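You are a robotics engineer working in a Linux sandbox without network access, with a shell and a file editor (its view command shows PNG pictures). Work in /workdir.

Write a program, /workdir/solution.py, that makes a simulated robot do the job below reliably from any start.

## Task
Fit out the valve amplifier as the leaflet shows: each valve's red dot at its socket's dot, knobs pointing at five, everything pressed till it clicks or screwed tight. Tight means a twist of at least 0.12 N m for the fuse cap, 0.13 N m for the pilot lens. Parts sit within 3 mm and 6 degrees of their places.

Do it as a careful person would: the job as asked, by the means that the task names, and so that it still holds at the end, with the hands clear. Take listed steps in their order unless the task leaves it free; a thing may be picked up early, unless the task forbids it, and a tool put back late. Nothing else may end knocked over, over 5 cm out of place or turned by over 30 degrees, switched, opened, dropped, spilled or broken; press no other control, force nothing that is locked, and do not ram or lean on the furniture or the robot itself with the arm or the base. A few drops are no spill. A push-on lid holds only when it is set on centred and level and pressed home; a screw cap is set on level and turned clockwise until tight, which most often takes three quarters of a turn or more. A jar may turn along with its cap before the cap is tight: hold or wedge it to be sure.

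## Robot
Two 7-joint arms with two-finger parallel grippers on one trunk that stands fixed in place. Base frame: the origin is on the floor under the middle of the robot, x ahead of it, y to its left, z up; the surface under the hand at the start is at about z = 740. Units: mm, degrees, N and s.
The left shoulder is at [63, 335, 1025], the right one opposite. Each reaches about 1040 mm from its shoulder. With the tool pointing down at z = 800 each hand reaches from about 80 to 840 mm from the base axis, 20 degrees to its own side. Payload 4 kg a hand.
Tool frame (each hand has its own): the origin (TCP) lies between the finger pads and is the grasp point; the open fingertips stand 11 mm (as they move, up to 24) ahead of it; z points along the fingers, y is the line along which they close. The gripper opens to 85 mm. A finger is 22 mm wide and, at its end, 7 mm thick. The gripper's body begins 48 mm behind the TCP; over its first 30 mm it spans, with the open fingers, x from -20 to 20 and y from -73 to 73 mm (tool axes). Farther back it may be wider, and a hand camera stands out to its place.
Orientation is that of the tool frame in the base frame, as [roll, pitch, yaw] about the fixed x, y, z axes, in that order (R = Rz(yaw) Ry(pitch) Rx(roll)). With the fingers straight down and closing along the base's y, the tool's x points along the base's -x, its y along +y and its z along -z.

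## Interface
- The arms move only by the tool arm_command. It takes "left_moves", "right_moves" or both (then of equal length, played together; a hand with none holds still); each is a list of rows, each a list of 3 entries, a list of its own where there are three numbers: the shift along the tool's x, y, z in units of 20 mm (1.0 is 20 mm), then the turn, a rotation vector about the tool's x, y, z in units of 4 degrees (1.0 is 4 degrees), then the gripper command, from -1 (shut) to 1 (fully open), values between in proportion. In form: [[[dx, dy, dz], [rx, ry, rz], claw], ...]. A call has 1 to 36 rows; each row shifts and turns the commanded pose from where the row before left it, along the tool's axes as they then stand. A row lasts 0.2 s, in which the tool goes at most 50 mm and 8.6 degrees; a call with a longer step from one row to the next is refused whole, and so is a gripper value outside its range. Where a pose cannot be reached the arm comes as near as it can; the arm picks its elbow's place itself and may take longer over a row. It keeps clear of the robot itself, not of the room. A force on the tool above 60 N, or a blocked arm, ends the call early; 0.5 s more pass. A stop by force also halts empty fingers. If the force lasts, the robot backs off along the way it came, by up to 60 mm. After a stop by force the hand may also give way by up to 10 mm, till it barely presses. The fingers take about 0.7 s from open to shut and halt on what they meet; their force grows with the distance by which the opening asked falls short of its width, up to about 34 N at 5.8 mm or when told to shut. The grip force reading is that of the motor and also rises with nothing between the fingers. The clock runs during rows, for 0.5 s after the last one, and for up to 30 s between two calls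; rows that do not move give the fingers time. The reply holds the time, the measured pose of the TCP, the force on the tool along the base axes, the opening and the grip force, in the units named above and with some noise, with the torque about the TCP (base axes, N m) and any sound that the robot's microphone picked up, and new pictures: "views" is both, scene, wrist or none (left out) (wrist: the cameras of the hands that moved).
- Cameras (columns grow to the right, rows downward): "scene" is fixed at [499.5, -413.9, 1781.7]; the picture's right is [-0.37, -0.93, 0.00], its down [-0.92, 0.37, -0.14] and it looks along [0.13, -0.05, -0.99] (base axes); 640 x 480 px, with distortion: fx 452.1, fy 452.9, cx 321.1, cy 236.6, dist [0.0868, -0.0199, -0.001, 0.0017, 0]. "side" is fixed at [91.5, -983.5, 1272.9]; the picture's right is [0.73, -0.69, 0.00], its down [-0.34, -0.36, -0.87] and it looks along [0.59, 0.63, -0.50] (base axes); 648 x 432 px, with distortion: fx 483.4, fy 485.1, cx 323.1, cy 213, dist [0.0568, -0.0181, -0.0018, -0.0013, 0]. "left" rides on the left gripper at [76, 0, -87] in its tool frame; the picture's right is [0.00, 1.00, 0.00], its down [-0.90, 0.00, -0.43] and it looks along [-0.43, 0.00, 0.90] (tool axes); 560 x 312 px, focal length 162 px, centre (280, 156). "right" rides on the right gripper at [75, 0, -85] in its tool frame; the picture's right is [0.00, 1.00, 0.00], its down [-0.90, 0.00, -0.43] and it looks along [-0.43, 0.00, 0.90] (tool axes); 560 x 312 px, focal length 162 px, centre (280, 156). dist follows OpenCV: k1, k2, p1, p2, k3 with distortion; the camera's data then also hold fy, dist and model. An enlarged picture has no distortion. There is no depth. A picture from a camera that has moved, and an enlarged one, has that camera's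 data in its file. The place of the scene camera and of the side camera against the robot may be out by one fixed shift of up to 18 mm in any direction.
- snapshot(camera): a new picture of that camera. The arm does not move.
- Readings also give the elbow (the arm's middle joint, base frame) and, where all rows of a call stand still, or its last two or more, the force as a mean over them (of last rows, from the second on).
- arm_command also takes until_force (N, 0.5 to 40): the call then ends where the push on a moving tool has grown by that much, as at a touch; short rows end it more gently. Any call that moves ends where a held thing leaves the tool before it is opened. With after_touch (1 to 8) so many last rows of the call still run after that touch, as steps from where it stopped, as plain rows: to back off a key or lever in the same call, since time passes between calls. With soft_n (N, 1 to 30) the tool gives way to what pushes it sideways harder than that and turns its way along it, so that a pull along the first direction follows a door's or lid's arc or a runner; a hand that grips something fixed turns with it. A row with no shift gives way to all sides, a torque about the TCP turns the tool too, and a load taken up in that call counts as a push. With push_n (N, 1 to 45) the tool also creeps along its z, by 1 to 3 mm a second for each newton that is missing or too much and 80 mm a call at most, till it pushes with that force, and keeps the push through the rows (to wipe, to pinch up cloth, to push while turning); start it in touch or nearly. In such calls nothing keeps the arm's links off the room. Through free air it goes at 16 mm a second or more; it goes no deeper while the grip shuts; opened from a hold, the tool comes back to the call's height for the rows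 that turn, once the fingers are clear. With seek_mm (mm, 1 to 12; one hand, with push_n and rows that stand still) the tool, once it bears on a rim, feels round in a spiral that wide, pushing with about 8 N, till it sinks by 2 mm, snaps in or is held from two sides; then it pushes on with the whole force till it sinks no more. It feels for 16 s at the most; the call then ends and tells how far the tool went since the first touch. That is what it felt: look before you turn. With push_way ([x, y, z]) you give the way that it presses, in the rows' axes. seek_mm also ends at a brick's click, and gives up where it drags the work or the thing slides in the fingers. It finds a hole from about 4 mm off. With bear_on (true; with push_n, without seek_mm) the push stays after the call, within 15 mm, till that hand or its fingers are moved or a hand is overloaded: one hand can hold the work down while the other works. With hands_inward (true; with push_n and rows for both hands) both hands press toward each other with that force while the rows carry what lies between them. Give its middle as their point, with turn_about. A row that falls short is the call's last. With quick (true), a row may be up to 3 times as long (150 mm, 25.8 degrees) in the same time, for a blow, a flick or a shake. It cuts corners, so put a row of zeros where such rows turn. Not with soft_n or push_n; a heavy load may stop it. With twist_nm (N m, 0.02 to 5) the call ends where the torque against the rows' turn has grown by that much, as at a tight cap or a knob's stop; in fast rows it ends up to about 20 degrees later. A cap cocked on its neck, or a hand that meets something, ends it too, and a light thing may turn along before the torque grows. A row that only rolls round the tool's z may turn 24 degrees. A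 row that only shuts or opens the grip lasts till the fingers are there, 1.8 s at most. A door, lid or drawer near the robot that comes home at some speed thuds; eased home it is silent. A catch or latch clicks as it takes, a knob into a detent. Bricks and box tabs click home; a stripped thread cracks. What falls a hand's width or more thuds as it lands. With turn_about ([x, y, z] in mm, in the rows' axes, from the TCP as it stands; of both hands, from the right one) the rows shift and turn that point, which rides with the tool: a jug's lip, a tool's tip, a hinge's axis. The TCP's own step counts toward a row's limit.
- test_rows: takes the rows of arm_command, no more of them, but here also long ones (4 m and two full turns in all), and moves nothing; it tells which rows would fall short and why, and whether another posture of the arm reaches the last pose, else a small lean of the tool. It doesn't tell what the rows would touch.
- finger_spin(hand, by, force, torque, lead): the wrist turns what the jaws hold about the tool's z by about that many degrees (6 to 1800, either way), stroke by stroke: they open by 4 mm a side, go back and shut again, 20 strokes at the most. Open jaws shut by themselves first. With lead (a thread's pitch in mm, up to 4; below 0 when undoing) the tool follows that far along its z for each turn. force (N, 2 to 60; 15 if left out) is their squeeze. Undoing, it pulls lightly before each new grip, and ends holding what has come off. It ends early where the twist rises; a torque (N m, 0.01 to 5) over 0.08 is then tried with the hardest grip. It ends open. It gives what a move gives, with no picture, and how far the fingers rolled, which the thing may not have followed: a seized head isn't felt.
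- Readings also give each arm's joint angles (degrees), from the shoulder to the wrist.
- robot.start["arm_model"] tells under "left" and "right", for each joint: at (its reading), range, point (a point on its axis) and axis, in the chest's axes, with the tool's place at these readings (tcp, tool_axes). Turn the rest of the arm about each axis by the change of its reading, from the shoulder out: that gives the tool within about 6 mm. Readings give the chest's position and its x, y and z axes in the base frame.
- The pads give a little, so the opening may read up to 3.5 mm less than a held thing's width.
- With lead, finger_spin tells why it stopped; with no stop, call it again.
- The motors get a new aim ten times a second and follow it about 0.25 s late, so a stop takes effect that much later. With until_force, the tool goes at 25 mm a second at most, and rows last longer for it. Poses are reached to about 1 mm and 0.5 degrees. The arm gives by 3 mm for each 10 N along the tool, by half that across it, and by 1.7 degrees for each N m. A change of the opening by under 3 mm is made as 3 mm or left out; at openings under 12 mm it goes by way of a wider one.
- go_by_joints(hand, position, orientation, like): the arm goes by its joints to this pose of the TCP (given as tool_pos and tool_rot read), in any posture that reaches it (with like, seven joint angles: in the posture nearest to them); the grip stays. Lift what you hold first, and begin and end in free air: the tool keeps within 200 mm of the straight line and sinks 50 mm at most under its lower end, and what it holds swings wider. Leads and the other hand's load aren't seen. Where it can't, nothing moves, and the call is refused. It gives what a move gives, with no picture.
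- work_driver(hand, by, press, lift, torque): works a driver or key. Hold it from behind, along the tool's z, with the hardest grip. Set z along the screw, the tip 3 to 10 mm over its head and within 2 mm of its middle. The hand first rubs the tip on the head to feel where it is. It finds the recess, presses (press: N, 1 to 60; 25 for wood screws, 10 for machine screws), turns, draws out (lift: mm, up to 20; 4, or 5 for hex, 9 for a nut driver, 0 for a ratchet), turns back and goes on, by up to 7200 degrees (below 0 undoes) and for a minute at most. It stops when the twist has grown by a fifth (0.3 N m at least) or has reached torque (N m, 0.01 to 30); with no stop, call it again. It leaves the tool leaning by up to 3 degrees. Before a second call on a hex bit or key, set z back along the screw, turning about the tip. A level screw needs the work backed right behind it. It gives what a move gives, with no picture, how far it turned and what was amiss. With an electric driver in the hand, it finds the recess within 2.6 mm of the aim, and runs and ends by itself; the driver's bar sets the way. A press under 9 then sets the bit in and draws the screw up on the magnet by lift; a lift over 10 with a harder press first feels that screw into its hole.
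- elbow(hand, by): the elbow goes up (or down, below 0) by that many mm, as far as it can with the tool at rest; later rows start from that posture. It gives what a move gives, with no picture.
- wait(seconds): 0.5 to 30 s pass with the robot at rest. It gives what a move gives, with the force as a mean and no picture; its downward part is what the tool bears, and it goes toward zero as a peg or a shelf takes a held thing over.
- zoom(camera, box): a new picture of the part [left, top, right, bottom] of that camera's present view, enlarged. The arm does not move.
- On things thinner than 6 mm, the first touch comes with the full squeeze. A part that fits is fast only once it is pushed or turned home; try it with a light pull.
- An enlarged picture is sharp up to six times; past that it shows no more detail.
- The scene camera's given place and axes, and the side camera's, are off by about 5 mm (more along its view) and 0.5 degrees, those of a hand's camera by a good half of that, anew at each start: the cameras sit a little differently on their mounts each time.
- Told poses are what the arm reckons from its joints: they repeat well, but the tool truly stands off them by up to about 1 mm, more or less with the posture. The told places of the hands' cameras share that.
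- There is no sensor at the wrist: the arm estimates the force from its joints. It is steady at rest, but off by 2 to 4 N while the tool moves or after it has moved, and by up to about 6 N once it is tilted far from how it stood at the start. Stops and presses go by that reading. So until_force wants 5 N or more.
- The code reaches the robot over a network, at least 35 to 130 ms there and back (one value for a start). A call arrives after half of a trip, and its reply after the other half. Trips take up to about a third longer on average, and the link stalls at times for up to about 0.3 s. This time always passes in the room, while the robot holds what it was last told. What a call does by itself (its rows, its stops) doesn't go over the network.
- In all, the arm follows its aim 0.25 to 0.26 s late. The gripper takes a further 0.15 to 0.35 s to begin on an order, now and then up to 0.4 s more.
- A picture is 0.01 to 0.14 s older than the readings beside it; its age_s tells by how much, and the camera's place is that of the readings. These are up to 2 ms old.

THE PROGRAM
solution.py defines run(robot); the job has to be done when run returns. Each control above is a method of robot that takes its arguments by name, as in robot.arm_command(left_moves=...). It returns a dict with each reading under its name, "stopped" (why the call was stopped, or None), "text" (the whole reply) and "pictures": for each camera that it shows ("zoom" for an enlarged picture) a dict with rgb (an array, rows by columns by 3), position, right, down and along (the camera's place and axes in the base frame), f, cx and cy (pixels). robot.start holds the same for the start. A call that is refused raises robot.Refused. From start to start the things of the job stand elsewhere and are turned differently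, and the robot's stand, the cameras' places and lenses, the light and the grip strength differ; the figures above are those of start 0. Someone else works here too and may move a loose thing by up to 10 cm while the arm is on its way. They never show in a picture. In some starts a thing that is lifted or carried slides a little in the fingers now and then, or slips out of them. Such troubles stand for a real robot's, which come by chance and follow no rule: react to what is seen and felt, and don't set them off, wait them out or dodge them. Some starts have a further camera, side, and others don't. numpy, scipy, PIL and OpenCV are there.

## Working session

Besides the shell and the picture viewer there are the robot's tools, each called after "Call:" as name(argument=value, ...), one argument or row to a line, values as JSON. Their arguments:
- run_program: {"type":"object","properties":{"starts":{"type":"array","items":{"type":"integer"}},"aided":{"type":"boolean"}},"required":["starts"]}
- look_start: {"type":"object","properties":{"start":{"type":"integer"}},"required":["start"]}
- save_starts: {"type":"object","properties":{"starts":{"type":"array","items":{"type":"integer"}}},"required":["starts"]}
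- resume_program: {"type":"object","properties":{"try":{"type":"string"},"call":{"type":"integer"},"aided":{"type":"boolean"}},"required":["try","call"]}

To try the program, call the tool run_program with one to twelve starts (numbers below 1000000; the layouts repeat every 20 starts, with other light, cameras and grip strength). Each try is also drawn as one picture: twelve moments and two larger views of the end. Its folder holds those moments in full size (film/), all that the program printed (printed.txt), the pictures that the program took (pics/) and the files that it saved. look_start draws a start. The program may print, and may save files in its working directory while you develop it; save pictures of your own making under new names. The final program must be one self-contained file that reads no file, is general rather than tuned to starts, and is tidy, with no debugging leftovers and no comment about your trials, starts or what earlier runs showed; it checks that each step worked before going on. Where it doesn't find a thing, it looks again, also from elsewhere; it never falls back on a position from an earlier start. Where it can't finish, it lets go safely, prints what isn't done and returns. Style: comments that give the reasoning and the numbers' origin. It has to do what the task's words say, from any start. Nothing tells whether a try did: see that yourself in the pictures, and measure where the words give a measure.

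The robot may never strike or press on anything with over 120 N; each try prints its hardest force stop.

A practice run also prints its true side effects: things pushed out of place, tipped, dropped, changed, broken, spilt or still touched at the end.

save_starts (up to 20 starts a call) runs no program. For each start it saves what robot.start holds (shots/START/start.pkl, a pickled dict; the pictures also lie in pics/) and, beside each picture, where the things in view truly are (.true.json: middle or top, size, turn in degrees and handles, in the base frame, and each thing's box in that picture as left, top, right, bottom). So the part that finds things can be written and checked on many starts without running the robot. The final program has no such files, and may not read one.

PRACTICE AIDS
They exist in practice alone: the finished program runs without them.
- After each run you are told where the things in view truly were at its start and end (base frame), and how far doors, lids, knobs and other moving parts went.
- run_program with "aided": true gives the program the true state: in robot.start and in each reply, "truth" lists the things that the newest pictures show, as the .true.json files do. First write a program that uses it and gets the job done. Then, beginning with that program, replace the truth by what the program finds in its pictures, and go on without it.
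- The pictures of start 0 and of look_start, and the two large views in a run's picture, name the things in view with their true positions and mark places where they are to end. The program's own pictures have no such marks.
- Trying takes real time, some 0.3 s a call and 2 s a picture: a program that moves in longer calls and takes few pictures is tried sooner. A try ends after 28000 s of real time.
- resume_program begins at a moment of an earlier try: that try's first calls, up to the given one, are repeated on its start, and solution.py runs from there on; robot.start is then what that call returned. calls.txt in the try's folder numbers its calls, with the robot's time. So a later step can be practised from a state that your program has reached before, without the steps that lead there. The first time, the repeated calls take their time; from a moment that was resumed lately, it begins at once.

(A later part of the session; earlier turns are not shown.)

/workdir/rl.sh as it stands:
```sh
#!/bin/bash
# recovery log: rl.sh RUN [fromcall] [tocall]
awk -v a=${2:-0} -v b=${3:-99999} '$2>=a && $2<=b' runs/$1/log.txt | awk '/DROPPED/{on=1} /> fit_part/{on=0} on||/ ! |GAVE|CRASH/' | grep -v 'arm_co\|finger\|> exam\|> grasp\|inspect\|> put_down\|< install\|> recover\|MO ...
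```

```bash
cd /workdir; cat src/60_looking.py
```

```text
# ---------------------------------------------------------------- getting about and looking


def red_dots(picture):
    """The middles of the small round red patches, in pixels."""
    r, g = np.float32(picture.rgb.transpose(2, 0, 1)[:2])
    count, labels, boxes, _ = cv2.connectedComponentsWithStats(np.uint8((r - g > 0.3 * (r + g + 10)) & (r > 90)))
    found = []
    for i in range(1, count):
        x, y, w, h, area = boxes[i]
        if area >= max(12, 0.6 * w * h) and min(x, y) > 3 and x + w < r.shape[1] - 3 and y + h < r.shape[0] - 3:
            near = np.s_[y - 3:y + h + 3, x - 3:x + w + 3]
            redness, inside = (r - g)[near], labels[near] == i
            weight = ramp(redness, np.median(redness[~inside]), np.percentile(redness[inside], 70))
            found.append(vec(*ndimage.center_of_mass(weight * ndimage.binary_dilation(inside, iterations=2))[::-1]) + (x - 3, y - 3))
    return np.array(found).reshape(-1, 2)


def seated(home, socket_dot, picture):
    """The fitted valve as a picture from the front shows it, or None. The socket holds its foot, so
    its two dots, measured against the socket's, give its turn and its lean to within a degree."""
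    shape, pixels = home.shape, red_dots(picture)
    glass = np.linalg.norm(shape.solids[-1].corners[0, :2])
    dots = np.array([(shape.dot[0] + 1, 0, shape.dot[1]), (0.8 * glass, 0, shape.length - 0.13 * glass)])
    offs = np.array([min(picture.on_level(pixels, point[2]) - point, key=np.linalg.norm, default=99 * UP)
                     for point in (socket_dot, *home.at(dots))])
    if np.linalg.norm(offs, axis=1).max() > 9:
        return None

    def posed(turning):
        return Thing(shape, home.foot, Rotation.from_rotvec(turning).as_matrix() @ home.axes)

    rays = unit(home.at(dots) + offs[1:] - offs[0] - picture.eye)
    return posed(least_squares(lambda x: np.cross(posed(x).at(dots) - picture.eye, rays).ravel(), np.zeros(3)).x)


def chassis_in(pictures, level_z):
    """The chassis, from the pattern of the six red dots at its sockets; None if no picture has it."""
    best, least = None, 6 * 4.0
    for picture in pictures:
        dots = picture.on_level(red_dots(picture), level_z + PLATE)
        for first, third in itertools.permutations(dots, 2):
            guess = upright(CHASSIS, 0 * UP, azimuth_of(first - third) - 90)
            guess.foot = (first + third) / 2 - guess.at(SOCKET_DOTS[1])
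            misfit = np.linalg.norm(guess.at(SOCKET_DOTS)[:, None] - dots, axis=-1).min(1).sum()
            if misfit < least and abs(guess.yaw) < 90:  # the pattern is the same from behind
                best, least = guess, misfit
    return best


def calibrate(chassis, pictures, camera):
    """Finds the chassis' place and the camera's error together, from the dots seen from all round."""
    seen = []
    for picture in pictures:
        pixels = red_dots(picture)
        off = np.linalg.norm(picture.on_level(pixels, chassis.foot[2])[:, None] - chassis.at(SOCKET_DOTS), axis=-1)
        if (off.min(1) < 16).any():
            seen.append((picture, pixels[off.min(1) < 16], off.argmin(1)[off.min(1) < 16]))

    def misses(x):
        dots = upright(CHASSIS, x[6:9], x[9]).at(SOCKET_DOTS)
        for picture in pictures:
            picture.correct(x[:6])
        return np.concatenate([(p.on_level(pixels, x[8]) - dots[which])[:, :2].ravel() for p, pixels, which in seen])

    result = least_squares(misses, np.r_[camera.error, chassis.foot, chassis.yaw], loss="soft_l1", f_scale=0.3)
    if len(seen) < 4 or np.median(np.abs(misses(result.x))) > 1:
        raise Trouble("the sockets' dots don't agree between the pictures")
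    camera.error, chassis = result.x[:6], upright(CHASSIS, result.x[6:9], result.x[9])
    # The plate is the colour reference: a warm grey, with 5 % more red and 14 % less blue than green.
    plate = chassis.at(np.insert(grid(np.arange(-90, 20, 6), np.arange(-170, 170, 6)), 2, 0, 1))
    colours = [p.rgb[tuple(np.int32(p.pixels(plate[p.shows(plate)])).T[::-1])] for p, _, _ in seen]
    camera.neutral = (np.median(np.concatenate(colours), 0) + 3) * np.exp([-0.05, 0, 0.145])
    return chassis


class Scout:
    """Moves the hand about above the bench and keeps the knowledge of the bench up to date."""

    def __init__(self, robot):
        self.robot, self.arm = robot, Arm(robot)
        self.bench, self.reliefs = None, {}
        self.held = self.hold = self.taken = None  # the part in the tool's frame, the hold, the part as it was found
        self.shifted, self.dead_ends = set(), []  # the shapes that have been pushed; parts that lay where they could not be taken

    def relief(self, *but):
        if not self.bench:
            return Relief(740)  # the level that the robot is told
        key = (*self.bench.things(*but), self.bench.clutter.tobytes())
        if key not in self.reliefs:
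            self.reliefs = {**dict(list(self.reliefs.items())[-3:]), key: Relief(self.bench.level, key[:-1], self.bench.clutter)}
        return self.reliefs[key]

    def route(self, start, end, points, relief):
        """Poses that lead from above one pose to above the other, 22 mm clear of everything. To keep
        within its joints the hand may turn either way round, tilt early or late, and draw in toward
        the robot at either end before it turns."""
        begin, finish = np.r_[start[0], angles_of(start[1])], np.r_[end[0], angles_of(end[1])]
        short = wrap(finish[3] - begin[3])
        pulls = sorted(grid((0, 120, 240), (0, 120, 240), (0, 35, -35)), key=lambda p: np.abs(p).sum())
        for (first, last, veer), swing, power in itertools.product(pulls, (short, short - np.sign(short) * 360), (1, 3, 1 / 3)):
            finish[3] = begin[3] + swing
            inner = [pose + np.r_[pull * level(azimuth_of(self.arm.shoulder - pose[:3]) + veer), 0, 0, 0] for pose, pull in ((begin, first), (finish, last))]
            stops, rows = [begin, *inner, finish], [begin]
            for a, b in zip(stops, stops[1:]):
                t = np.linspace(0, 1, int(np.ceil(max(np.linalg.norm((b - a)[:3]) / 30, np.abs(b - a)[3:].sum() / 7))) + 1)[1:, None]
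                rows += list(a + (b - a) * t ** vec(1, 1, 1, 1, power, power))
            positions, axes = np.array(rows)[:, :3], attitude(*np.array(rows).T[3:])
            low = positions[:, 2] + (points @ axes[:, 2].T).min(0) - relief.level - 25  # above a stray lying part
            z = positions[:, 2] + np.maximum(0, 22 - np.minimum(relief.gaps(points, positions, axes, 10), low))
            z = ndimage.maximum_filter1d(z, 3)
            positions[:, 2] = np.minimum(np.maximum.accumulate(z), np.maximum.accumulate(z[::-1])[::-1])
            last_joint = self.arm.wrist_joints(positions, axes)[3]
            if self.arm.reaches(positions, axes, 0)[1:].all() and (np.abs(np.diff(last_joint)) < 90).all():
                return list(zip(positions, axes))
        return None

    def outline(self):
        """Points on the hand and on what it holds, in the tool's frame."""
        if self.held:
            return np.r_[hand_points(self.arm.width), self.held.at(self.held.shape.hull[::3])]
        return hand_points(self.arm.width, self.arm.opening)

    def rise(self):
        """Lifts the hand till its load is clear, or till its empty fingers are free to open and shut."""
        (position, axes), points = self.arm.aim, self.outline() if self.held else hand_points(0, 28, 56, 85)
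        gap = self.relief().gaps(points, position[None], axes[None], 3)[0]
        if gap < 4:
            self.arm.go(position + UP * (6 - gap), step=20)

    def travel(self, position, axes):
        """Straight up, across, and straight down to the pose."""
        arm, relief, points = self.arm, self.relief(), self.outline()
        poses = self.route(arm.aim, (position, axes), points, relief)
        if not poses:
            middle = arm.nimble, attitude(-20, 10)
            legs = self.route(arm.aim, middle, points, relief), self.route(middle, (position, axes), points, relief)
            if not all(legs):
                raise Trouble("the arm has no way there")
            poses = legs[0] + legs[1]
        for way in (poses, poses[-1:]):
            arm.traverse(way)
            if np.linalg.norm(arm.position - poses[-1][0]) < 4 and Rotation.from_matrix(arm.axes @ axes.T).magnitude() < 0.04:
                break
        else:
            arm.by_joints(*poses[-1])
        if np.linalg.norm(arm.aim[0] - position) > 1:
            arm.go(position, axes, 25)

    def look(self, point, across, *offsets, heading=0, pitch=15):
        """A picture of the point, with the camera at about the first of these offsets from it that
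        can be had. Higher up, and nearer to the robot or farther from it, will do where the arm must."""
        arm = self.arm
        inward = -level(azimuth_of(point - arm.shoulder))
        choices = grid(range(len(offsets)), (1, 1.2, 1.5), (0, 40, -40, 90, -90, 160), range(-180, 180, 30), (-10, 5, 15, 25, 35, 45))
        eyes = point + np.array(offsets)[choices[:, 0].astype(int)] * choices[:, 1:2] + inward * choices[:, 2:3]
        known = {tuple(a): attitude(*a) for a in np.unique(choices[:, 3:], axis=0)}
        axes = np.array([known[tuple(a)] for a in choices[:, 3:]])
        positions = eyes - axes @ arm.eye
        seen = np.einsum("ni,nij->nj", unit(point - eyes), axes) @ arm.eye_axes
        # The fingers begin 12 degrees below the picture's middle.
        good = arm.reaches(positions, axes) & (seen[:, 1] < 0.03) & (seen[:, 2] > 0.85)
        cost = np.abs(choices[:, :3]) @ [1, 3, 0.03] + np.abs(wrap(choices[:, 3] - heading)) / (150 - 120 * bool(heading)) + np.abs(choices[:, 4] - pitch) / (40 - 30 * (pitch != 15))
        for i in sorted(np.flatnonzero(good), key=lambda i: cost[i]):
            if self.relief().gaps(self.outline(), positions[i:i + 1], axes[i:i + 1], 10)[0] > 22:
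                self.travel(positions[i], axes[i])
                return arm.picture(point, across)
        raise Trouble("the camera can't get there")

    def overviews(self, points):
        """Pictures of the bench from 360 mm above those of the points that the arm can get to."""
        self.arm.opening, pictures = 85, []
        for point in points:
            with contextlib.suppress(Trouble):
                pictures.append(self.look(point, 300, 360 * UP))
        return pictures

    def sweep(self, shift=0.0):
        """Twelve pictures that cover the right arm's part of the bench."""
        z = self.bench.level if self.bench else 740
        return self.overviews([vec(x + shift, y + shift, z) for x, ys in ((430, 1), (600, -1), (770, 1)) for y in (-830, -600, -370, -140)[::ys]])

    def find_chassis(self):
        for shift in (0, -50, 40):
            pictures = self.sweep(shift)
            chassis = chassis_in(pictures, 740)
            if chassis:
                break
        else:
            raise Trouble("the chassis is not to be seen")
        self.bench, middle = Bench(chassis), chassis.at(SOCKET_DOTS.mean(0))
        # Turning the hand shows the camera's sideways error, tilting it the error in depth.
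        close = [self.look(middle, 150, vec(*offset), heading=heading, pitch=pitch) for heading, pitch, offset in (
            (60, 15, (0, 20, 240)), (-90, 15, (0, -20, 240)), (0, 15, (0, 0, 175)), (0, 45, (-100, 0, 200)),
            (30, 45, (-80, -50, 200)), (0, -10, (55, 0, 200)), (180, 15, (-30, 0, 220)))]
        self.bench = Bench(calibrate(chassis, pictures + close, self.arm.camera))
        return pictures

    def close_look(self, thing, azimuths=(), border=0):
        """A close picture from straight above, or at a slant from the first azimuth with a clear view."""
        points = thing.at(UP * np.linspace(0.2, 1, 5)[:, None] * thing.shape.length)
        offsets = [level(a) * 140 + UP * (150 + thing.shape.length * thing.standing / 2) for a in azimuths]
        offsets.sort(key=lambda o: sum(t.hides(points, thing.middle + o).sum() for t in self.bench.things(thing)))
        above = UP * (190 + thing.shape.length * thing.standing / 2)
        return self.look(thing.middle, max(2.4 * thing.shape.size + border, 80), *offsets or [above])

    def side_looks(self, thing, sides, border=0):
        """A close picture from each side (a choice of azimuths) that the arm can get to."""
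        pictures = []
        for azimuths in sides:
            with contextlib.suppress(Trouble):
                pictures.append(self.close_look(thing, azimuths, border))
        return pictures

    def examine(self, part):
        """What close pictures make of a part: None if it isn't there. From above alone, the green
        half of a lying lens would pass for a standing one."""
        self.arm.opening = 85
        found = self.study(part) if part.upset or part.shape is LENS and not part.checked else self.measure(part)
        if found:
            if self.end_for_end(found, part):
                found.foot, found.axes = found.top, found.axes * [1, -1, -1]
            found.checked, found.upset = True, part.upset and not found.standing
        return found

    def end_for_end(self, found, part):
        """Whether a new reading of the part has its ends mixed up. The fuse's are alike and keep the
        names that they had; those of a can or the cap have to be looked at."""
        if found.shape is FUSE:
            return found.axes[:, 2] @ part.axes[:, 2] < -0.5
        if found.shape in (CAN, CAP) and abs(found.axes[2, 2]) < 0.5:
            sides = azimuth_of(found.axes[:, 2]) + vec(0, 180)[:, None]
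        else:
            sides = [vec(180, 120, -120, 60, -60)] if found.shape is CAP and part.upset else []
        return sum(top_likeness(found, view) for view in self.side_looks(found, sides)) < 0

    def measure(self, part):
        """The place of a part that stands or lies about where it is thought to, and a standing valve's turn."""
        views, others, way = [self.close_look(part)], self.bench.things(part), azimuth_of(part.axes[:, 2])
        if part.shape.dot and part.standing:
            way = (with_dot(self.bench.recognise(part, views), views, others) or part).yaw
            views.append(self.close_look(part, way + vec(0, 20, -20, 180, 40, -40, 150, -150)))
        elif part.shape.dot:
            views.append(self.close_look(part, way + vec(90, -90, 45, -45, 135, -135)))
        found = self.bench.recognise(part, views)
        score = found.score
        if score < LEAST_SCORE:
            return None
        if found.shape.dot and found.standing:
            rough, fine = with_dot(found, views, others), with_dot(centred(found, views[1]), views[1:], others)
            if not rough:
                return None
            head_on = fine and abs(unit((views[1].eye - found.middle)[:2]) @ rough.axes[:2, 0]) > 0.75
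            found = upright(found.shape, found.foot, (fine if head_on else rough).yaw)
        found.score = score
        return found

    def study(self, part):
        """The pose of an upset part, from above and from three sides. Its score is its prominence."""
        bench, sides = self.bench, vec(180, 60, -60)[:, None] + vec(0, 25, -25, 50, -50)
        views = [self.close_look(part, border=60), *self.side_looks(part, sides, 60)]
        found = bench.make_out(part, views)
        if found:
            found.score = prominence(found, views, bench.things(part, bench.ledge))
        return found if found and found.score > 0.25 else None

    def verify(self, part):
        """Lists what close pictures make of the part in its stead, and returns that."""
        found = self.examine(part)
        self.bench.replace(part, found)
        return self.verify(found) if found and part.upset and found.shape.dot and found.standing else found

    def take_stock(self, pictures, widely=False, upset=False):
        """Finds what is missing in the pictures and checks each find from close by. A wrong find
        may have stood in the way of a right one, so the search is then made anew."""
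        bench = self.bench
        for _ in range(8):
            bench.loose = [t for t in bench.loose if t.checked or t.shape not in KIT]
            bench.search(pictures, widely)
            for part in [t for t in bench.parts(*KIT) if not t.checked]:
                part.upset = upset and part.shape is not RAIL
                found = self.verify(part)
                if not found:
                    bench.mistaken.append(part)
                elif found.shape is not part.shape:
                    rivals = [t for t in bench.parts(found.shape) if t.checked]
                    if len(rivals) + sum(t.shape is found.shape for t in bench.fitted) > KIT[found.shape]:
                        bench.mistaken.append(part)
                        bench.replace(min(rivals, key=lambda t: t.score))
                if not found or found.shape is not part.shape:
                    break
            else:
                break
        bench.loose, bench.mistaken = [t for t in bench.loose if t.checked or t.shape not in KIT], []
        bench.map_clutter(pictures)

    def find_fallen(self, shape, pictures, near):
        """Looks for a missing part wherever something new has appeared, and lists the best match."""
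        best = None
        for guess in self.bench.novelties(shape, pictures, near)[:4]:
            guess.upset = True
            found = self.examine(guess)
            if found and found.shape is shape and not any(overlap(found, t) for t in self.bench.parts(*KIT)):
                best = max(best or found, found, key=lambda t: t.score)
                if best.score > 0.6:
                    break
        if best:
            self.bench.loose.append(best)
            if shape.dot and best.standing:
                self.verify(best)
            self.bench.map_clutter(pictures)

    def look_again(self, lost, wanted=()):
        """Brings the knowledge of the bench up to date, till the lost things and all parts of the
        wanted shapes are found: first round the lost things, then everywhere, then from other places."""
        bench, upset = self.bench, any(thing.upset for thing in lost)
        unknown = {shape: bench.missing(shape) - sum(t.shape is shape and t not in bench.loose for t in lost) for shape in {**HOLDERS, **KIT}}
        unknown.update(dict.fromkeys(wanted, 0))
        for shift, widely in ((None, False), (0, False), (-60, True)):
            pictures = self.overviews([bench.ground(t.middle[None])[0] for t in lost]) + (self.sweep(shift) if shift is not None else [])
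            for thing in [*lost, *bench.gone(pictures)]:
                bench.replace(thing)
            if pictures:
                self.take_stock(pictures, widely, upset or widely)
                for shape in SMALL_PARTS if upset or shift is not None else []:
                    for _ in range(bench.missing(shape) - unknown[shape]):
                        self.find_fallen(shape, pictures, lost[0].middle if lost else bench.chassis.foot)
                if all(bench.missing(shape) <= count for shape, count in unknown.items()):
                    return

    def survey(self):
        """Finds the chassis and the kit. A part that isn't found would be in the way unseen, so it is looked for at once."""
        self.take_stock(self.find_chassis())
        wanted = [shape for shape in KIT if self.bench.missing(shape)]
        if wanted:
            self.look_again([], wanted)
```

```bash
cd /workdir; cat src/70_moving.py
```

```text
# ---------------------------------------------------------------- moving parts about


SLIDE = 28  # a carried part may slide down between the pads by about this much before it is lost

# A move of the shut fingertips that shifts a part, and the part as it should then lie.
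Stroke = collections.namedtuple("Stroke", "cost after start axes travel rolled")


def in_hand(shape, hold):
    """The part in the tool's frame."""
    return Thing(shape, -hold.position @ hold.axes, hold.axes.T)


def distance(one, other):
    """How far two readings of a part are apart at its ends, or at a knob's pointer."""
    ends = np.array([[0, 0, 0], UP * one.shape.length, [one.shape.radius * (not one.shape.turned), 0, 0]])
    return np.linalg.norm(one.at(ends) - other.at(ends), axis=1).max()


def knocked(part):
    """The part, marked as one that may now rest any way up."""
    part.upset = True
    return part


def grips(width, hold):
    """Whether the opening is that of the hold. The pads give, and a part is not as thick everywhere."""
    return 0.7 * hold.width - 1.5 < width < hold.width + 2.5


def tool_for(held, feet, axes):
    """The tool poses that bring the held part to these feet and axes."""
    tool_axes = axes @ held.axes.T
    return feet - tool_axes @ held.foot, tool_axes


class Mover(Scout):
    def approach(self, part, position, axes, opening):
        """Brings the hand to just above the part. Someone may have moved the part meanwhile, so it
        is looked for from there; that view is a poor one, so a doubt is settled from farther up."""
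        checked = part not in self.bench.parts(*KIT)
        while True:
            self.rise()
            self.arm.grip(opening)
            self.travel(position, axes)
            if checked:
                return
            view = self.arm.picture(part.middle, 3 * part.shape.size + 30)
            now = fit(part, [view], self.bench.things(part, self.bench.ledge), step=1, finest=0.5)
            if now.score > LEAST_SCORE and distance(now, part) < 3:
                return
            now, checked = self.examine(part), True
            if not now or distance(now, part) > 2:
                raise Trouble(f"the {part.shape.name} is no longer where it was", part)

    def grasp(self, part, hold):
        arm, axes = self.arm, part.axes @ hold.axes
        position, way = part.at(hold.position), way_in(axes)
        tips = position[2] + (fingers(round(hold.opening)).hull @ axes[2]).min()
        above = way * (part.at(part.shape.hull)[:, 2].max() + 8 - tips) / way[2]
        arm.shunned.append((position, axes))  # till it has worked
        self.approach(part, position + above, axes, hold.opening)
        if not arm.follow([(position, axes)], 5, until_force=8):
            arm.go(position + above, axes)
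            raise Trouble(f"the fingers met something on their way to the {part.shape.name}", knocked(part))
        if part.shape.radius < 6 and not part.standing:
            # There is no height to spare beside so thin a part: the fingers shut just clear of the bench.
            arm.feel(position - 5 * UP, 5)
            arm.go(arm.position + UP * (0.6 + 0.3 * max(arm.force[2], 0)), axes, 3)
        # The pads will centre the part along the closing line; across it, the hand's own error stays.
        held = in_hand(part.shape, hold).moved((position - arm.position) @ axes * [1, 0, 1])
        arm.grip(0)
        if not grips(arm.width, hold):
            arm.grip(hold.opening)
            raise Trouble(f"the fingers did not shut to the width of the {part.shape.name}", knocked(part))
        arm.shunned.pop()
        self.held, self.hold, self.taken = held, hold, part
        self.bench.replace(part)

    def carried(self):
        """The held part in the base frame."""
        return Thing(self.held.shape, self.arm.position + self.arm.axes @ self.held.foot, self.arm.axes @ self.held.axes)

    def let_go(self, opening):
        """The fingers first open only a little: a tall part that the release sets rocking comes to rest between them."""
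        self.arm.opening = self.arm.width + 5
        self.arm.rest(5)
        self.arm.grip(opening)
        self.arm.aim, self.held = (self.arm.position, self.arm.axes), None
        self.rise()

    def ways_down(self):
        """The attitudes in which the held part can be put down, and their costs. Best is stood up and
        facing as it has to in the end, then lying across the arm's line, then as it was taken."""
        shape, hold, taken, yaws = self.held.shape, self.hold, self.taken, np.arange(0, 360, 15.0)
        ways = [(taken.axes, 8)] if not taken.standing else []
        if taken.standing or sets_down(shape, hold, -UP):
            ways.append((np.eye(3), np.abs(wrap(yaws - 180 * bool(shape.dot))) / 40 * bool(taken.standing and (shape.dot or not shape.turned))))
        if not taken.standing and sets_down(shape, hold, underside(hold)):
            ways.append((turn([0, 1, 0], 90 + shape.droop) @ turn(UP, -azimuth_of(underside(hold))), 4))
        attitudes = np.array([turn(UP, yaw) @ axes for axes, _ in ways for yaw in yaws])
        across = np.abs(np.abs(wrap(azimuth_of(attitudes[:, :, 2].T) + 30)) - 105) / 30 * (np.abs(attitudes[:, 2, 2]) < 0.7)
        return attitudes, np.concatenate([cost + 0 * yaws for _, cost in ways]) + across

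    def put_down(self):
        """Sets the held part down on a free spot near the robot."""
        arm, bench, shape, relief = self.arm, self.bench, self.held.shape, self.relief()
        attitudes, costs = self.ways_down()
        spots = bench.chassis.at(np.insert(grid(np.arange(-420, -110, 25), np.arange(-480, 230, 25)), 2, -PLATE, 1))
        reach = shape.radius + 28 if attitudes[costs.argmin(), 2, 2] > 0.7 else shape.size + 25
        disc = np.concatenate([level(np.arange(0, 360, 15)) * r for r in np.arange(0, reach, 10)])
        spots = spots[relief.under(spots[:, None] + disc, 10).max(1) < bench.level + 1]
        # The arm is at its most nimble about 450 mm from the shoulder.
        spots = spots[np.argsort(np.linalg.norm(spots[:, :2] - arm.shoulder[:2] - (390, -230), axis=1))]
        feet = np.array([resting(shape, 0 * UP, axes).foot for axes in attitudes])
        best = np.inf, None, None
        for spot in spots[::3][:25]:
            positions, axes = tool_for(self.held, spot + feet, attitudes)
            # The bench itself is found by touch, so 2 mm of its margin are waived.
            found, openings = rate_poses(positions + 2 * UP, axes, self.hold.width, arm, relief)
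            found[~arm.reaches(positions + 150 * UP, axes, 0.5)] = np.inf  # the way there leads over the other parts
            i = np.argmin(found + costs)
            best = min(best, (found[i] + costs[i], Thing(shape, spot + feet[i], attitudes[i]), openings[i]), key=lambda b: b[0])
            if best[0] < costs.min() + 4.5:
                break
        cost, part, opening = best
        if not np.isfinite(cost):
            raise Trouble(f"there is no room to put the {shape.name} down")
        position, axes = tool_for(self.held, part.foot, part.axes)
        self.travel(position + SLIDE * UP, axes)
        if not arm.feel(position - SLIDE * UP, 5) or not grips(arm.width, self.hold):
            raise Trouble(f"the {shape.name} did not come down on the bench")
        part.upset = self.taken.upset
        bench.loose.append(part)
        self.let_go(opening)
        if not self.verify(part):
            raise Trouble(f"the {shape.name} did not stay where it was put", knocked(part))

    def restage(self, part, hold):
        """Moves a part to where it is easier to take."""
        self.grasp(part, hold)
        self.put_down()

    def easiest_hold(self, part, relief):
        return min((holds.best(*holds.rate(part, self.arm, relief)) for holds in holds_for(part, self.arm.shoulder)), key=lambda b: b[0])

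    def strokes(self, part):
        """Ways to shift a thing with the shut fingertips. A lying part is pushed by an end, along itself
        or along a wall that it will line up with, or is rolled under them, by half of their travel. A
        holder may be moved once, by two thirds of the 50 mm that the task allows."""
        bench, along, load = self.bench, azimuth_of(part.axes[:, 2]), [part]
        if part.shape in HOLDERS:
            moves = [(part.yaw + side, 32, False) for side in range(0, 360, 90) if part.shape not in self.shifted]
            load += [t for t in bench.parts(*KIT) if covers(part, t.middle[None])[0]]
        elif part.standing:
            moves = [(way, length, False) for way in range(0, 360, 45) for length in (20, 40)]
        else:
            ways = [along, along + 180] + [wall.yaw + a for wall in [bench.chassis, *bench.parts(*HOLDERS)] for a in range(0, 360, 90)
                                           if covers(wall, part.middle[None], 40)[0] and 3 < abs(wrap(2 * (wall.yaw + a - along))) / 2 < 30]
            moves = [(along + side, 16, True) for side in (90, -90)] + list(itertools.product(ways, (30, 55, 85, 120), [False]))
        whole, without = self.relief(), self.relief(*load)
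        firm = self.relief(*load, *[t for t in bench.parts(*KIT) if not t.standing])
        for way, length, rolled in moves:
            skew = 0 if rolled or part.standing else wrap(2 * (way - along)) / 2
            lined_up = part.moved(0, turn(UP, skew))
            slim = 1 if part.shape in HOLDERS else 0.5
            core = lined_up.at(part.shape.hull[::5] * [slim, slim, 0.9] + [0, 0, 0.05 * part.shape.length])
            path = core + level(way) * np.arange(10, length + 5, 5)[:, None, None]
            if not (firm.under(path, 1) > path[..., 2] + 1).any():
                crowded = (without.under(path, 1) > path[..., 2] + 1).any()
                if crowded and level(way) @ bench.chassis.axes[:, 0] > -0.5:
                    continue  # other parts may only be pushed along toward the open front of the bench
                cost, start, axes, travel = self.best_stroke(part, way, length, rolled, without if rolled else whole, firm)
                if np.isfinite(cost):
                    after = lined_up.moved(travel / 2 if rolled else level(way) * length)
                    yield Stroke(cost + length / 60 + 4 * crowded, after, start, axes, travel, rolled)

    def best_stroke(self, part, way, length, rolled, first, later):
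        """The cost, start, axes and travel of the hand, between the reliefs at the start and later on."""
        skews, asides = ([0], [0]) if rolled or part.standing else ((0, 25, -25), (0, 4, -4, 8, -8))
        asides = (0, 10, -10, 20, -20, 30, -30) if part.shape in HOLDERS else asides
        heading, skew, pitch, roll, aside = grid(range(0, 360, 90), skews, (0, 12, -12, 24, -24), (0, 12, -12, 24, -24), asides).T
        axes, hull, forward = attitude(way + heading + skew, pitch, roll), part.at(part.shape.hull), level(way)
        corners = np.concatenate([finger.corners for finger in fingers(0).solids[::6]]) @ axes.transpose(0, 2, 1)
        costs = (np.abs(pitch) + np.abs(roll) + np.abs(skew)) / 15 + np.abs(aside) / 4
        if rolled:
            costs[np.abs(axes[:, :, 2] @ forward) > 0.05] = np.inf  # their underside, or an edge of it, has to run level
            travel = 1.4 * np.abs(axes[:, :, :2].transpose(0, 2, 1) @ forward) @ [22, 15]
            starts = part.middle - axes[:, :, 2] * fingertip(0) - forward * travel[:, None] / 4
            starts[:, 2] = part.middle[2] + HANDLING[part.shape].width / 2 - corners[..., 2].min(1)
        else:
            travel = np.full(len(axes), length + 4.0)
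            starts = min(part.foot, part.top, key=lambda end: end @ forward) - axes[:, :, 2] * fingertip(0) + np.outer(aside, level(way + 90))
            starts -= forward * (((corners + starts[:, None]) @ forward).max(1) - (hull @ forward).min() + 4)[:, None]
            starts[:, 2] = hull[:, 2].min() + 4 - corners[..., 2].min(1)
        shares = np.linspace(0, 1, length // 15 + 3)
        for share in shares:
            left = np.flatnonzero(np.isfinite(costs))
            positions = starts[left] + forward * share * travel[left, None]
            room = (later if share else first).room(hand_points(0), positions, axes[left])
            room *= self.arm.reaches(positions, axes[left]) & self.arm.reaches(positions + 50 * UP, axes[left], 0.5)
            costs[left] += np.where(room > 0, 4 / np.maximum(room, 1) / len(shares), np.inf)
        i = costs.argmin()
        return costs[i], starts[i], axes[i], forward * travel[i]

    def nudge(self, part, stroke):
        arm, (_, after, start, axes, travel, rolled) = self.arm, stroke
        self.approach(part, start + UP * (10 if rolled else 45), axes, 0)
        touched = arm.feel(start - 9 * UP * rolled)
        if touched and rolled:
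            arm.follow([(arm.position + travel, axes)], 4, push_n=5, push_way=(axes.T @ -UP).tolist())
        elif not touched and not rolled:
            arm.follow([(start + travel, axes)], 5, until_force=12)
            self.shifted.add(part.shape)
            arm.go(arm.position - 3 * unit(travel))
        arm.go(arm.position + 30 * UP)
        self.bench.replace(part, after)
        self.rise()
        after.upset = part.upset
        self.look_again([after])
```

```bash
cd /workdir; cat src/80_fitting.py src/90_run.py
```

```text
# ---------------------------------------------------------------- the job

# The leaflet's steps 2 to 8. The middle valves come last: the fingers need least room there.
STEPS = [(RECTIFIER, OCTAL_SOCKETS[0]), (POWER, OCTAL_SOCKETS[2]), (POWER, OCTAL_SOCKETS[1]),
         *[(PREAMP, p) for p in NOVAL_SOCKETS], *[(CAN, p) for p in NOVAL_SOCKETS],
         (BULB, PILOT_HOLDER), (FUSE, FUSE_HOLDER), (LENS, PILOT_HOLDER), (CAP, FUSE_HOLDER), *[(KNOB, p) for p in SHAFTS],
         *[(RAIL, p) for p in RAIL_PLACES]]
PATIENCE = 6000  # s; the job takes about a third of that


class Fitter(Mover):
    def home_of(self, shape, place):
        """The sockets' dots are toward the front; a knob's five is toward the rear."""
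        chassis = self.bench.chassis
        return upright(shape, chassis.at(vec(*place, HANDLING[shape].home)), chassis.yaw + 180 * bool(shape.dot))

    def plan(self, home):
        """The next move toward fitting a part: a function and its arguments."""
        strays = [part for part in self.bench.parts(*KIT) if covers(self.bench.chassis, part.middle[None])[0]]
        if strays:
            cost, hold = self.easiest_hold(strays[0], self.relief(strays[0]))
            return self.make_room(strays[:1], (cost, self.restage, strays[0], hold))
        if home.shape is RAIL:
            return self.plan_rail(home)
        shape, holds, moves = home.shape, top_holds(home.shape), []
        seat_costs = holds.rate(home, self.arm, self.relief())[0]
        if HANDLING[shape].ending == "tight":
            seat_costs[holds.axes[..., 2, 2] > -0.999] = np.inf
        if shape.turned and not shape.dot:
            seat_costs = seat_costs.min(0)
        for part in self.bench.parts(shape):
            if part.standing:
                costs, openings = holds.rate(part, self.arm, self.relief(part))
                cost, hold = holds.best(costs + seat_costs, openings)
                moves.append((cost, self.install, part, hold, home))
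            cost, hold = self.easiest_hold(part, self.relief(part))
            moves.append((cost + 12, self.restage, part, hold))
        cost, *move = min(moves, key=lambda m: m[0])
        return move if cost < 30 else self.make_room(self.bench.parts(shape), (cost - 12, *move))

    def plan_rail(self, home):
        """The stand slides a little when a rail is drawn, so the rails are looked at afresh."""
        holds, moves = rail_holds(), []
        seat_costs = np.minimum(*[holds.rate(home.moved(0, turn(UP, a)), self.arm, self.relief())[0][:, :1] for a in (0, 180)])
        for old in self.bench.parts(RAIL):
            rail = self.verify(old)
            if not rail:
                raise Trouble("a guard rail is no longer where it was", old)
            costs, openings = holds.rate(rail, self.arm, self.relief(rail))
            moves.append((*holds.best(costs + seat_costs, openings), rail))
        cost, hold, rail = min(moves, key=lambda m: m[0], default=(np.inf, None, None))
        if not np.isfinite(cost):
            raise Trouble("the fingers can't get at a guard rail")
        return self.install, rail, hold, home

    def draw_rail(self):
        """Out of the stand's 16 mm holes, the bar settles between the pads: the legs swing in line
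        with the fingers, but for the last 0.8 degrees."""
        self.arm.go(self.arm.aim[0] + 30 * UP, step=5)
        foot = self.carried().foot
        roll = angles_of(self.hold.axes)[2]
        swing = turn(self.hold.axes.T @ level(angles_of(self.hold.axes)[0]), roll - np.clip(roll, -0.8, 0.8))
        bar = self.held.at(UP * 136)
        self.held = Thing(RAIL, bar + swing @ (self.held.foot - bar), swing @ self.held.axes)
        self.arm.go(self.arm.aim[0] + 1.3 * (foot - self.carried().foot) * [1, 1, 0], step=10)  # away from the ledge behind

    def prospect(self, part, before, after):
        """What it would cost to take the part, once a thing has been shifted. If there is no hold yet, the
        less of the bench round it is taken up by holders and chassis, or by the rails' side, the better."""
        bench = self.bench
        if before is part:
            # It may not line up as planned, and may get back to a place that has proved bad.
            poses, things = [after, Thing(part.shape, part.foot + after.middle - part.middle, part.axes)], bench.things(part)
            if any(distance(after, dead_end) < 12 for dead_end in self.dead_ends):
                return 70
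        else:
            poses, things = [part], [after, *bench.things(part, before)]
        relief = Relief(bench.level, things, bench.clutter)
        around = poses[0].middle + np.insert(grid(*[np.arange(-60, 61, 10)] * 2), 2, 0, 1)
        taken = np.any([covers(t, around) for t in things if t.shape not in KIT] + [bench.chassis.local(around)[:, 0] > 0], 0)
        return min(max(self.easiest_hold(pose, relief)[0] for pose in poses), 40 + 30 * taken.mean())

    def make_room(self, parts, fallback):
        """Shifts one of the parts, if none has a good hold; or else a holder beside it, or takes a
        neighbour out of its way."""
        moves = [fallback]
        for part in parts if fallback[0] > 18 else []:
            for stroke in sorted(self.strokes(part), key=lambda s: s.cost):
                moves.append((stroke.cost + self.prospect(part, part, stroke.after), self.nudge, part, stroke))
                if moves[-1][0] < 16:
                    break
            self.dead_ends.append(part)
        if min(m[0] for m in moves) > 25:
            for part, holder in itertools.product(parts, self.bench.parts(*HOLDERS)):
                for stroke in self.strokes(holder) if covers(holder, part.middle[None], 45)[0] else []:
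                    if not covers(stroke.after, part.middle[None], 30)[0]:
                        moves.append((stroke.cost + self.prospect(part, holder, stroke.after), self.nudge, holder, stroke))
            for part, other in itertools.product(parts, self.bench.parts(*KIT)):
                if other is not part and other.shape not in (RAIL, FUSE) and np.linalg.norm((other.middle - part.middle)[:2]) < 110:
                    cost, hold = self.easiest_hold(other, self.relief(other))
                    moves.append((cost + min(self.easiest_hold(part, self.relief(part, other))[0], 60), self.restage, other, hold))
        cost, *move = min(moves, key=lambda m: m[0])
        if not np.isfinite(cost):
            raise Trouble(f"the fingers can't get at the {parts[0].shape.name}")
        return move

    def install(self, part, hold, home):
        arm, how = self.arm, HANDLING[part.shape]
        self.grasp(part, hold)
        if part.shape is RAIL:
            self.draw_rail()
        same_every = 180 if part.shape is RAIL else 15 if part.shape.turned and not part.shape.dot else 360
        attitudes = np.array([turn(UP, a) @ home.axes for a in range(0, 360, same_every)])
        positions, axes = tool_for(self.held, home.foot, attitudes)
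        costs, openings = rate_poses(positions, axes, hold.width, arm, self.relief())
        i = costs.argmin()
        self.travel(positions[i] + UP * (how.entry + SLIDE), axes[i])
        self.insert(positions[i], axes[i], how)
        self.bench.fitted.append(home)
        self.let_go(openings[i] or hold.opening)
        self.set_right(home)
        if how.ending == "tight":
            self.screw(home, axes[i])
        return True

    def insert(self, position, axes, how):
        """Takes the held part from above its place to its home. The holes leave about 0.6 mm of play,
        so a part often lands on the rim. It feels for its hole lightly: a firm push there would tilt it."""
        arm, name = self.arm, self.held.shape.name
        arm.clicked = False
        if arm.follow([(position + UP * (how.entry + 4), axes)], 5, until_force=8):
            arm.feel(position - 3 * UP)
        elif self.held.shape not in (RAIL, FUSE):  # those two would not stand on the bench to be taken afresh
            raise Trouble(f"the {name} touches too early, so it has slid in the fingers")
        if how.ending == "tight":
            return  # it rests on its thread
        if self.held.shape is RAIL:
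            self.probe(position, axes)
        for reach in (2, 4):
            if arm.position[2] > position[2] + how.loose + 2 and not arm.clicked:
                arm.press(8, seek_mm=reach)
                self.ease_off(position, axes)
        if arm.position[2] > position[2] + how.loose + 5.5:
            raise Trouble(f"the {name} does not find its hole")
        for options in ({"soft_n": 2}, {"seek_mm": 2}, {}):
            if not arm.clicked:
                arm.press(how.push, **options)
                self.ease_off(position, axes)
            if arm.clicked or how.ending == "depth":
                return
        raise Trouble(f"the {name} does not click home")

    def probe(self, position, axes):
        """Finds a rail's holes. Dragged, its long legs would stick and swing, so it is lifted and set
        down again and again, each time at the likeliest spot not yet tried. One degree of swing
        about the bar is 2.4 mm at the tips, so the doubt is mostly across the rail."""
        arm, rim = self.arm, self.arm.position[2]
        spots = np.insert(grid(np.arange(-5, 5.1, 0.4), np.arange(-10, 10.1, 0.4)), 2, 0, 1)
        chance = (1 + np.sum((spots / [1, 2, 1]) ** 2, 1)) ** -1.5
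        spots = position + spots @ self.bench.chassis.axes.T
        for _ in range(90):
            if arm.position[2] < max(rim - 5, position[2] + 15):  # on the plate it is 19.5 mm short of home
                return arm.feel(position - 3 * UP)
            chance *= 1 - 0.9 * np.exp(-np.sum((spots - arm.position)[:, :2] ** 2, 1) ** 2)
            spot = vec(*spots[chance.argmax(), :2], rim)
            arm.follow([(vec(*arm.position[:2], rim + 4), axes), (spot + 4 * UP, axes)], 5)
            arm.feel(spot - 8 * UP)
        raise Trouble("the guard rail does not find its holes")

    def ease_off(self, position, axes):
        """Takes the push off (the arm gives 3 mm for 10 N), and the sideways drift that came with it."""
        arm = self.arm
        arm.go(vec(*position[:2], arm.position[2] + 0.3 * max(arm.force[2] - 4, 0)), axes, 3)

    def screw(self, home, axes):
        """Turns the part that rests on its thread to 0.2 N m, half as much again as the task asks. The
        fingertips stay 6 mm higher than they set it down: the knuckles have to pass over the transformer."""
        arm, how = self.arm, HANDLING[home.shape]
        position = home.top + UP * (fingertip(how.width) - how.depths[0] + 6)
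        for _ in range(3):
            arm.grip(how.width + 9)
            self.travel(position + 20 * UP, axes)
            if arm.follow([(position, axes)], 5, until_force=8):
                arm.read(self.robot.finger_spin(hand="right", by=1260, force=15, torque=0.2, lead=1))
                arm.aim = arm.position, arm.axes
            tight = "rose to the torque" in arm.stopped and np.linalg.norm((arm.position - position)[:2]) < 3
            self.rise()
            self.set_right(home)
            if tight:
                return
        self.bench.fitted.remove(home)
        raise Trouble(f"the {home.shape.name} did not come tight", knocked(home.moved(0)))

    def inspect(self, home):
        """The fitted part as a close picture shows it, or None. Its foot can only be in its place, so a
        shift of its top is a lean."""
        self.arm.opening = 85
        shape, chassis = home.shape, self.bench.chassis
        if shape.dot:
            socket_dot = min(chassis.at(SOCKET_DOTS), key=lambda dot: np.linalg.norm(dot - home.at(vec(25, 0, 0))))
            found = seated(home, socket_dot, self.close_look(home, home.yaw + vec(0, 15, -15)))
            if found:
                return found
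        views, others = [self.close_look(home)], [chassis] + [t for t in self.bench.fitted if not covers(home, t.foot[None])[0]]
        sways = vec(0, 8, -8) if shape is RAIL else vec(0)  # loose in its holes, a rail's bar can lean so far
        found = max((fit(home.moved(sway * home.axes[:, 1]), views, others) for sway in sways), key=lambda t: t.score)
        if found.score < LEAST_SCORE - 0.15 or np.linalg.norm(found.foot - home.foot) > 8 + sways.max():
            return None
        if shape.dot:
            return with_dot(found, views, others)
        lean = (found.foot - home.foot) / shape.length * (shape.length > 50)
        return Thing(shape, found.foot - lean * shape.length, Rotation.from_rotvec(np.cross(UP, lean)).as_matrix() @ found.axes)

    def set_right(self, home):
        """Turns and straightens a fitted part till it is within half of what the task allows: 3 degrees,
        and 1.5 mm at its middle."""
        for _ in range(6):
            found = self.inspect(home)
            if not found:
                self.bench.fitted.remove(home)
                raise Trouble(f"the {home.shape.name} is not in its place", knocked(home.moved(0)))
            turned = np.degrees(Rotation.from_matrix(found.axes @ home.axes.T).magnitude())
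            if home.shape.length < 35 and home.shape is not KNOB or turned < 3 and np.linalg.norm(found.top - home.top) < 3:
                return
            holds = top_holds(home.shape)
            costs, openings = holds.rate(found, self.arm, self.relief(home))
            cost, hold = holds.best(costs + holds.rate(home, self.arm, self.relief(home))[0], openings)
            if not np.isfinite(cost):
                return
            self.grasp(found, hold)
            self.arm.go(*tool_for(self.held, home.foot, home.axes), 1)
            self.let_go(hold.opening)

    def fit_part(self, home):
        """Makes move after move till the part is home. A hitch is put right before the next move; two
        whole searches that find no such part end the attempt."""
        trouble, searches = None, 0
        for _ in range(16):
            if self.arm.clock > PATIENCE:
                break
            try:
                if trouble:
                    self.recover(trouble)
                trouble = None
                while not self.bench.parts(home.shape) and searches < 2:
                    if searches:  # a wrong find may have claimed its place, so the stock is taken anew
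                        self.bench.loose = [t for t in self.bench.loose if t.upset or t.shape in HOLDERS]
                    searches += 1
                    self.look_again([], [home.shape])
                if not self.bench.parts(home.shape):
                    break
                move, *arguments = self.plan(home)
                if move(*arguments):
                    return
            except Trouble as new_trouble:
                trouble = new_trouble
        raise trouble or Trouble(f"no {home.shape.name} could be {'fitted' if self.bench.parts(home.shape) else 'found'}")

    def recover(self, trouble):
        """Puts down what is still held; if that doesn't settle where everything is, looks again."""
        arm, lost = self.arm, list(trouble.lost)
        try:
            if self.held and grips(arm.width, self.hold):
                return self.put_down()
        except Trouble as next_trouble:
            lost += next_trouble.lost
        if self.held:
            lost.append(knocked(self.carried()))
            self.let_go(arm.width + 7)
        self.rise()
        # With nothing lost, the plan has failed for what is known of the parts in the way: it is measured anew.
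        self.look_again(lost or [t for t in self.bench.parts(*KIT) if t.upset])

    def retire(self):
        """Puts down what is still held and lifts the hand clear."""
        try:
            if self.held:
                self.recover(Trouble("a part is still in the hand"))
            self.travel(self.arm.nimble + 50 * UP, attitude(-20, 10))
        except Trouble as trouble:
            print(f"The hand stays where it is: {trouble}.")
def park_left_arm(robot):
    """The left hand starts over the bench; it goes up and out to its own side."""
    start = robot.start
    axes = Rotation.from_euler("xyz", start["left_tool_rot"], degrees=True).as_matrix()
    step = axes.T @ (vec(380, 480, 1080) - start["left_tool_pos"]) / 16
    robot.arm_command(left_moves=[[(step / 20).tolist(), [0, 0, 0], 1]] * 16, views="none")


def run(robot):
    fitter, left = Fitter(robot), list(STEPS)
    try:
        park_left_arm(robot)
        fitter.survey()
        while left:
            fitter.fit_part(fitter.home_of(*left[0]))
            left.pop(0)
    except (Trouble, robot.Refused) as trouble:
        print(f"Stopped: {trouble}. Not fitted: {', '.join(shape.name for shape, _ in left)}.")
    fitter.retire()
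```

```bash
cd /workdir; grep ' finger ' runs/065*/log.txt | cut -c1-220 | head -40; echo; G=elbow W=170 ./rl.sh 065_start280 | tail -80
```

```text
runs/065_start275/log.txt: 919 773       finger {'hand': 'right', 'by': 1260, 'force': 15, 'torque': 0.2, 'lead': 1} [ 677.3 -389.9  837.5] F [-0.2 -0.1  0.9] w 28.9 ['fingers rolled: 691.0', 'strokes: 6', 'stopped: the 
runs/065_start275/log.txt:1079 912       finger {'hand': 'right', 'by': 1260, 'force': 15, 'torque': 0.2, 'lead': 1} [ 726.9 -389.6  835.3] F [0.5 0.  1.1] w 29.6 ['fingers rolled: 711.0', 'strokes: 7', 'stopped: the twi
runs/065_start277/log.txt: 947 676       finger {'hand': 'right', 'by': 1260, 'force': 15, 'torque': 0.2, 'lead': 1} [ 677.7 -388.5  835.7] F [-0.3 -0.2 -1.4] w 28.9 ['fingers rolled: 692.0', 'strokes: 6', 'stopped: the 
runs/065_start277/log.txt:1107 825       finger {'hand': 'right', 'by': 1260, 'force': 15, 'torque': 0.2, 'lead': 1} [ 727.5 -388.4  835.5] F [ 0.3  0.7 -0.8] w 30.4 ['fingers rolled: 682.0', 'strokes: 6', 'stopped: the 
runs/065_start278/log.txt:1110 973       finger {'hand': 'right', 'by': 1260, 'force': 15, 'torque': 0.2, 'lead': 1} [ 678.6 -389.7  835.9] F [-0.8  0.   2.2] w 28.4 ['fingers rolled: 682.0', 'strokes: 6', 'stopped: the 
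runs/065_start278/log.txt:1254 1122       finger {'hand': 'right', 'by': 1260, 'force': 15, 'torque': 0.2, 'lead': 1} [ 728.9 -389.6  834.4] F [-0.9  0.3  1.1] w 30.8 ['fingers rolled: 682.0', 'strokes: 6', 'stopped: the
runs/065_start279/log.txt: 721 624       finger {'hand': 'right', 'by': 1260, 'force': 15, 'torque': 0.2, 'lead': 1} [ 678.3 -389.6  835.6] F [ 1.2  0.8 -0.3] w 28.3 ['fingers rolled: 682.0', 'strokes: 6', 'stopped: the 
runs/065_start279/log.txt: 781 651       finger {'hand': 'right', 'by': 1260, 'force': 15, 'torque': 0.2, 'lead': 1} [ 728.1 -389.7  835.3] F [ 0.6 -1.5 -0.7] w 29.7 ['fingers rolled: 721.0', 'strokes: 7', 'stopped: the 
runs/065_start280/log.txt:1227 941       finger {'hand': 'right', 'by': 1260, 'force': 15, 'torque': 0.2, 'lead': 1} [ 677.8 -390.5  837.5] F [ 1.1 -0.9 -0.4] w 28.8 ['stops so far: 1, the hardest at 60 N', 'fingers roll
runs/065_start280/log.txt:1274 963       finger {'hand': 'right', 'by': 1260, 'force': 15, 'torque': 0.2, 'lead': 1} [ 728.5 -389.7  835. ] F [-0.8 -0.7  1.1] w 29.7 ['stops so far: 1, the hardest at 60 N', 'fingers roll
runs/065_start281/log.txt: 691 628       finger {'hand': 'right', 'by': 1260, 'force': 15, 'torque': 0.2, 'lead': 1} [ 678.5 -389.7  836.4] F [-0.2  0.6  0.3] w 28.5 ['fingers rolled: 692.0', 'strokes: 6', 'stopped: the 
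runs/065_start281/log.txt: 735 650       finger {'hand': 'right', 'by': 1260, 'force': 15, 'torque': 0.2, 'lead': 1} [ 728.4 -389.4  834.1] F [-0.4 -0.9  1.2] w 29.7 ['fingers rolled: 682.0', 'strokes: 6', 'stopped: the 
runs/065_start282/log.txt: 746 648       finger {'hand': 'right', 'by': 1260, 'force': 15, 'torque': 0.2, 'lead': 1} [ 678.3 -388.5  837.3] F [1.3 0.6 1.1] w 28.8 ['fingers rolled: 703.0', 'strokes: 7', 'stopped: the twi
runs/065_start282/log.txt: 797 675       finger {'hand': 'right', 'by': 1260, 'force': 15, 'torque': 0.2, 'lead': 1} [ 728.6 -388.9  834.7] F [ 0.2 -0.9  1.1] w 30.5 ['fingers rolled: 691.0', 'strokes: 6', 'stopped: the 
runs/065_start283/log.txt: 856 664       finger {'hand': 'right', 'by': 1260, 'force': 15, 'torque': 0.2, 'lead': 1} [ 677.9 -390.1  837.1] F [1.3 1.1 1.1] w 28.8 ['fingers rolled: 682.0', 'strokes: 6', 'stopped: the twi
runs/065_start283/log.txt:1048 820       finger {'hand': 'right', 'by': 1260, 'force': 15, 'torque': 0.2, 'lead': 1} [ 727.6 -389.4  835.9] F [-0.1  1.6  1.4] w 29.6 ['fingers rolled: 711.0', 'strokes: 7', 'stopped: the 
runs/065_start284/log.txt: 855 704       finger {'hand': 'right', 'by': 1260, 'force': 15, 'torque': 0.2, 'lead': 1} [ 677.4 -391.3  838.1] F [-0.2  0.   1.1] w 28.5 ['fingers rolled: 871.0', 'strokes: 7', 'stopped: the 
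runs/065_start284/log.txt: 903 726       finger {'hand': 'right', 'by': 1260, 'force': 15, 'torque': 0.2, 'lead': 1} [ 727.4 -391.5  835.2] F [ 0.4 -0.5  1.2] w 29.6 ['fingers rolled: 682.0', 'strokes: 6', 'stopped: the 

218 ! install stopped in row 5 (right hand): DROP; the commanded pose is now the measured one
449 ! put_down stopped in row 16 (right hand): DROP; the commanded pose is now the measured one
449 ! restage stopped in row 16 (right hand): DROP; the commanded pose is now the measured one
631 DROPPED fuse row 5 of 16 [700.4 -531.1 867.6]
631 ! install DROP
633 > look_again (fuse [700.4 -531.1 867.6] yaw18.6)
635 STOCK missing {fuse: 1}
635 > find_fallen fuse (pic) [700.4 -531.1 867.6]
689 STOCK missing {fuse: 1}
689 > find_fallen fuse (pic, pic, pic, pic, pic, pic, pic, pic) [700.4 -531.1 867.6]
726 go_by_ {hand: right, position: [489.1119709242241, -660.1, 997.6809898211059], orientation: [180.0, -14.999999999999996, 0.0]} [489.3 -660.5 997.7] F [-0.2 1.2 -0.9] 
738 STOCK missing {fuse: 1}
738 > find_fallen fuse (pic, pic, pic, pic, pic, pic, pic, pic) [700.4 -531.1 867.6]
777 > look_again () (fuse)
802 STOCK missing {fuse: 1}
802 > find_fallen fuse (pic, pic, pic, pic, pic, pic, pic, pic) [739.9 -490.1 793.7]
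823 < examine fuse [685.7 -608.5 809.7] yaw0.0 s0.43
835 > restage fuse [685.7 -608.5 809.7] yaw0.0 s0.43 ([0. 0. 48.6], A[-30. 0. 0.], 6.30, 26.30)
851 < examine fuse [445.2 -570.1 756.2] yaw0.0 s1.45
851 > install fuse [445.2 -570.1 756.2] yaw0.0 s1.45 ([0. 0. 48.6], A[-30. 0. 0.], 6.30, 26.30) fuse [727.9 -390.1 798.2] yaw0.0
```

```bash
cd /workdir; ls runs/065_start280; tail -5 runs/065_start280/printed.txt; grep -n 'force\b' runs/065_start280/log.txt | grep -v 'as much as was asked' | cut -c1-250 | head
```

```text
calls.txt
ck_1013.pkl
ck_1040.pkl
ck_1067.pkl
ck_1094.pkl
ck_1121.pkl
ck_1147.pkl
ck_1173.pkl
ck_1199.pkl
ck_1225.pkl
ck_1251.pkl
ck_1277.pkl
ck_128.pkl
ck_1303.pkl
ck_1337.pkl
ck_1362.pkl
ck_1388.pkl
ck_145.pkl
ck_174.pkl
ck_255.pkl
ck_306.pkl
ck_322.pkl
ck_339.pkl
ck_386.pkl
ck_432.pkl
ck_486.pkl
ck_554.pkl
ck_602.pkl
ck_623.pkl
ck_635.pkl
ck_689.pkl
ck_738.pkl
ck_802.pkl
ck_869.pkl
ck_898.pkl
ck_944.pkl
ck_966.pkl
ck_987.pkl
elbow.txt
film
film.png
log.txt
pics
printed.txt
solution.py
47: 195 133       arm_co {'until_force': 8} [ 713.  -192.2  835.5] F [2.2 1.  0.8] w 49.3 []
48: 199 137       arm_co {'until_force': 8} [ 791.2 -441.7  898.4] F [-0.2  1.7  0.2] w 27.3 []
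57: 213 150       arm_co {'until_force': 8} [ 652.7 -190.8  836.7] F [ 0.1 -0.1  1.6] w 51.3 []
58: 216 153       arm_co {'until_force': 8} [ 792.  -546.6  900.2] F [ 0.9 -0.1  0.2] w 31.2 []
65: 228 167       arm_co {'until_force': 8} [ 792.8 -543.8  884.6] F [-1.1  1.8  0.2] w 51.3 []
74: 243 187       arm_co {'until_force': 8} [ 478.3 -132.6  770.3] F [-2.2  2.4  1.4] w 53.2 []
85: 269 216       arm_co {'until_force': 8} [ 441.8 -600.9  828.4] F [1.2 0.3 0. ] w 51.3 []
103: 435 261       arm_co {'until_force': 8} [ 487.2 -534.2  769.7] F [-1.6  0.6  2.4] w 53.2 []
115: 473 294       arm_co {'until_force': 8} [ 443.1 -567.3  829.2] F [-0.6  0.2  1.6] w 51.3 []
116: 476 297       arm_co {'until_force': 8} [ 793.2 -491.   900.4] F [0.1 0.7 1.4] w 30.4 []
```

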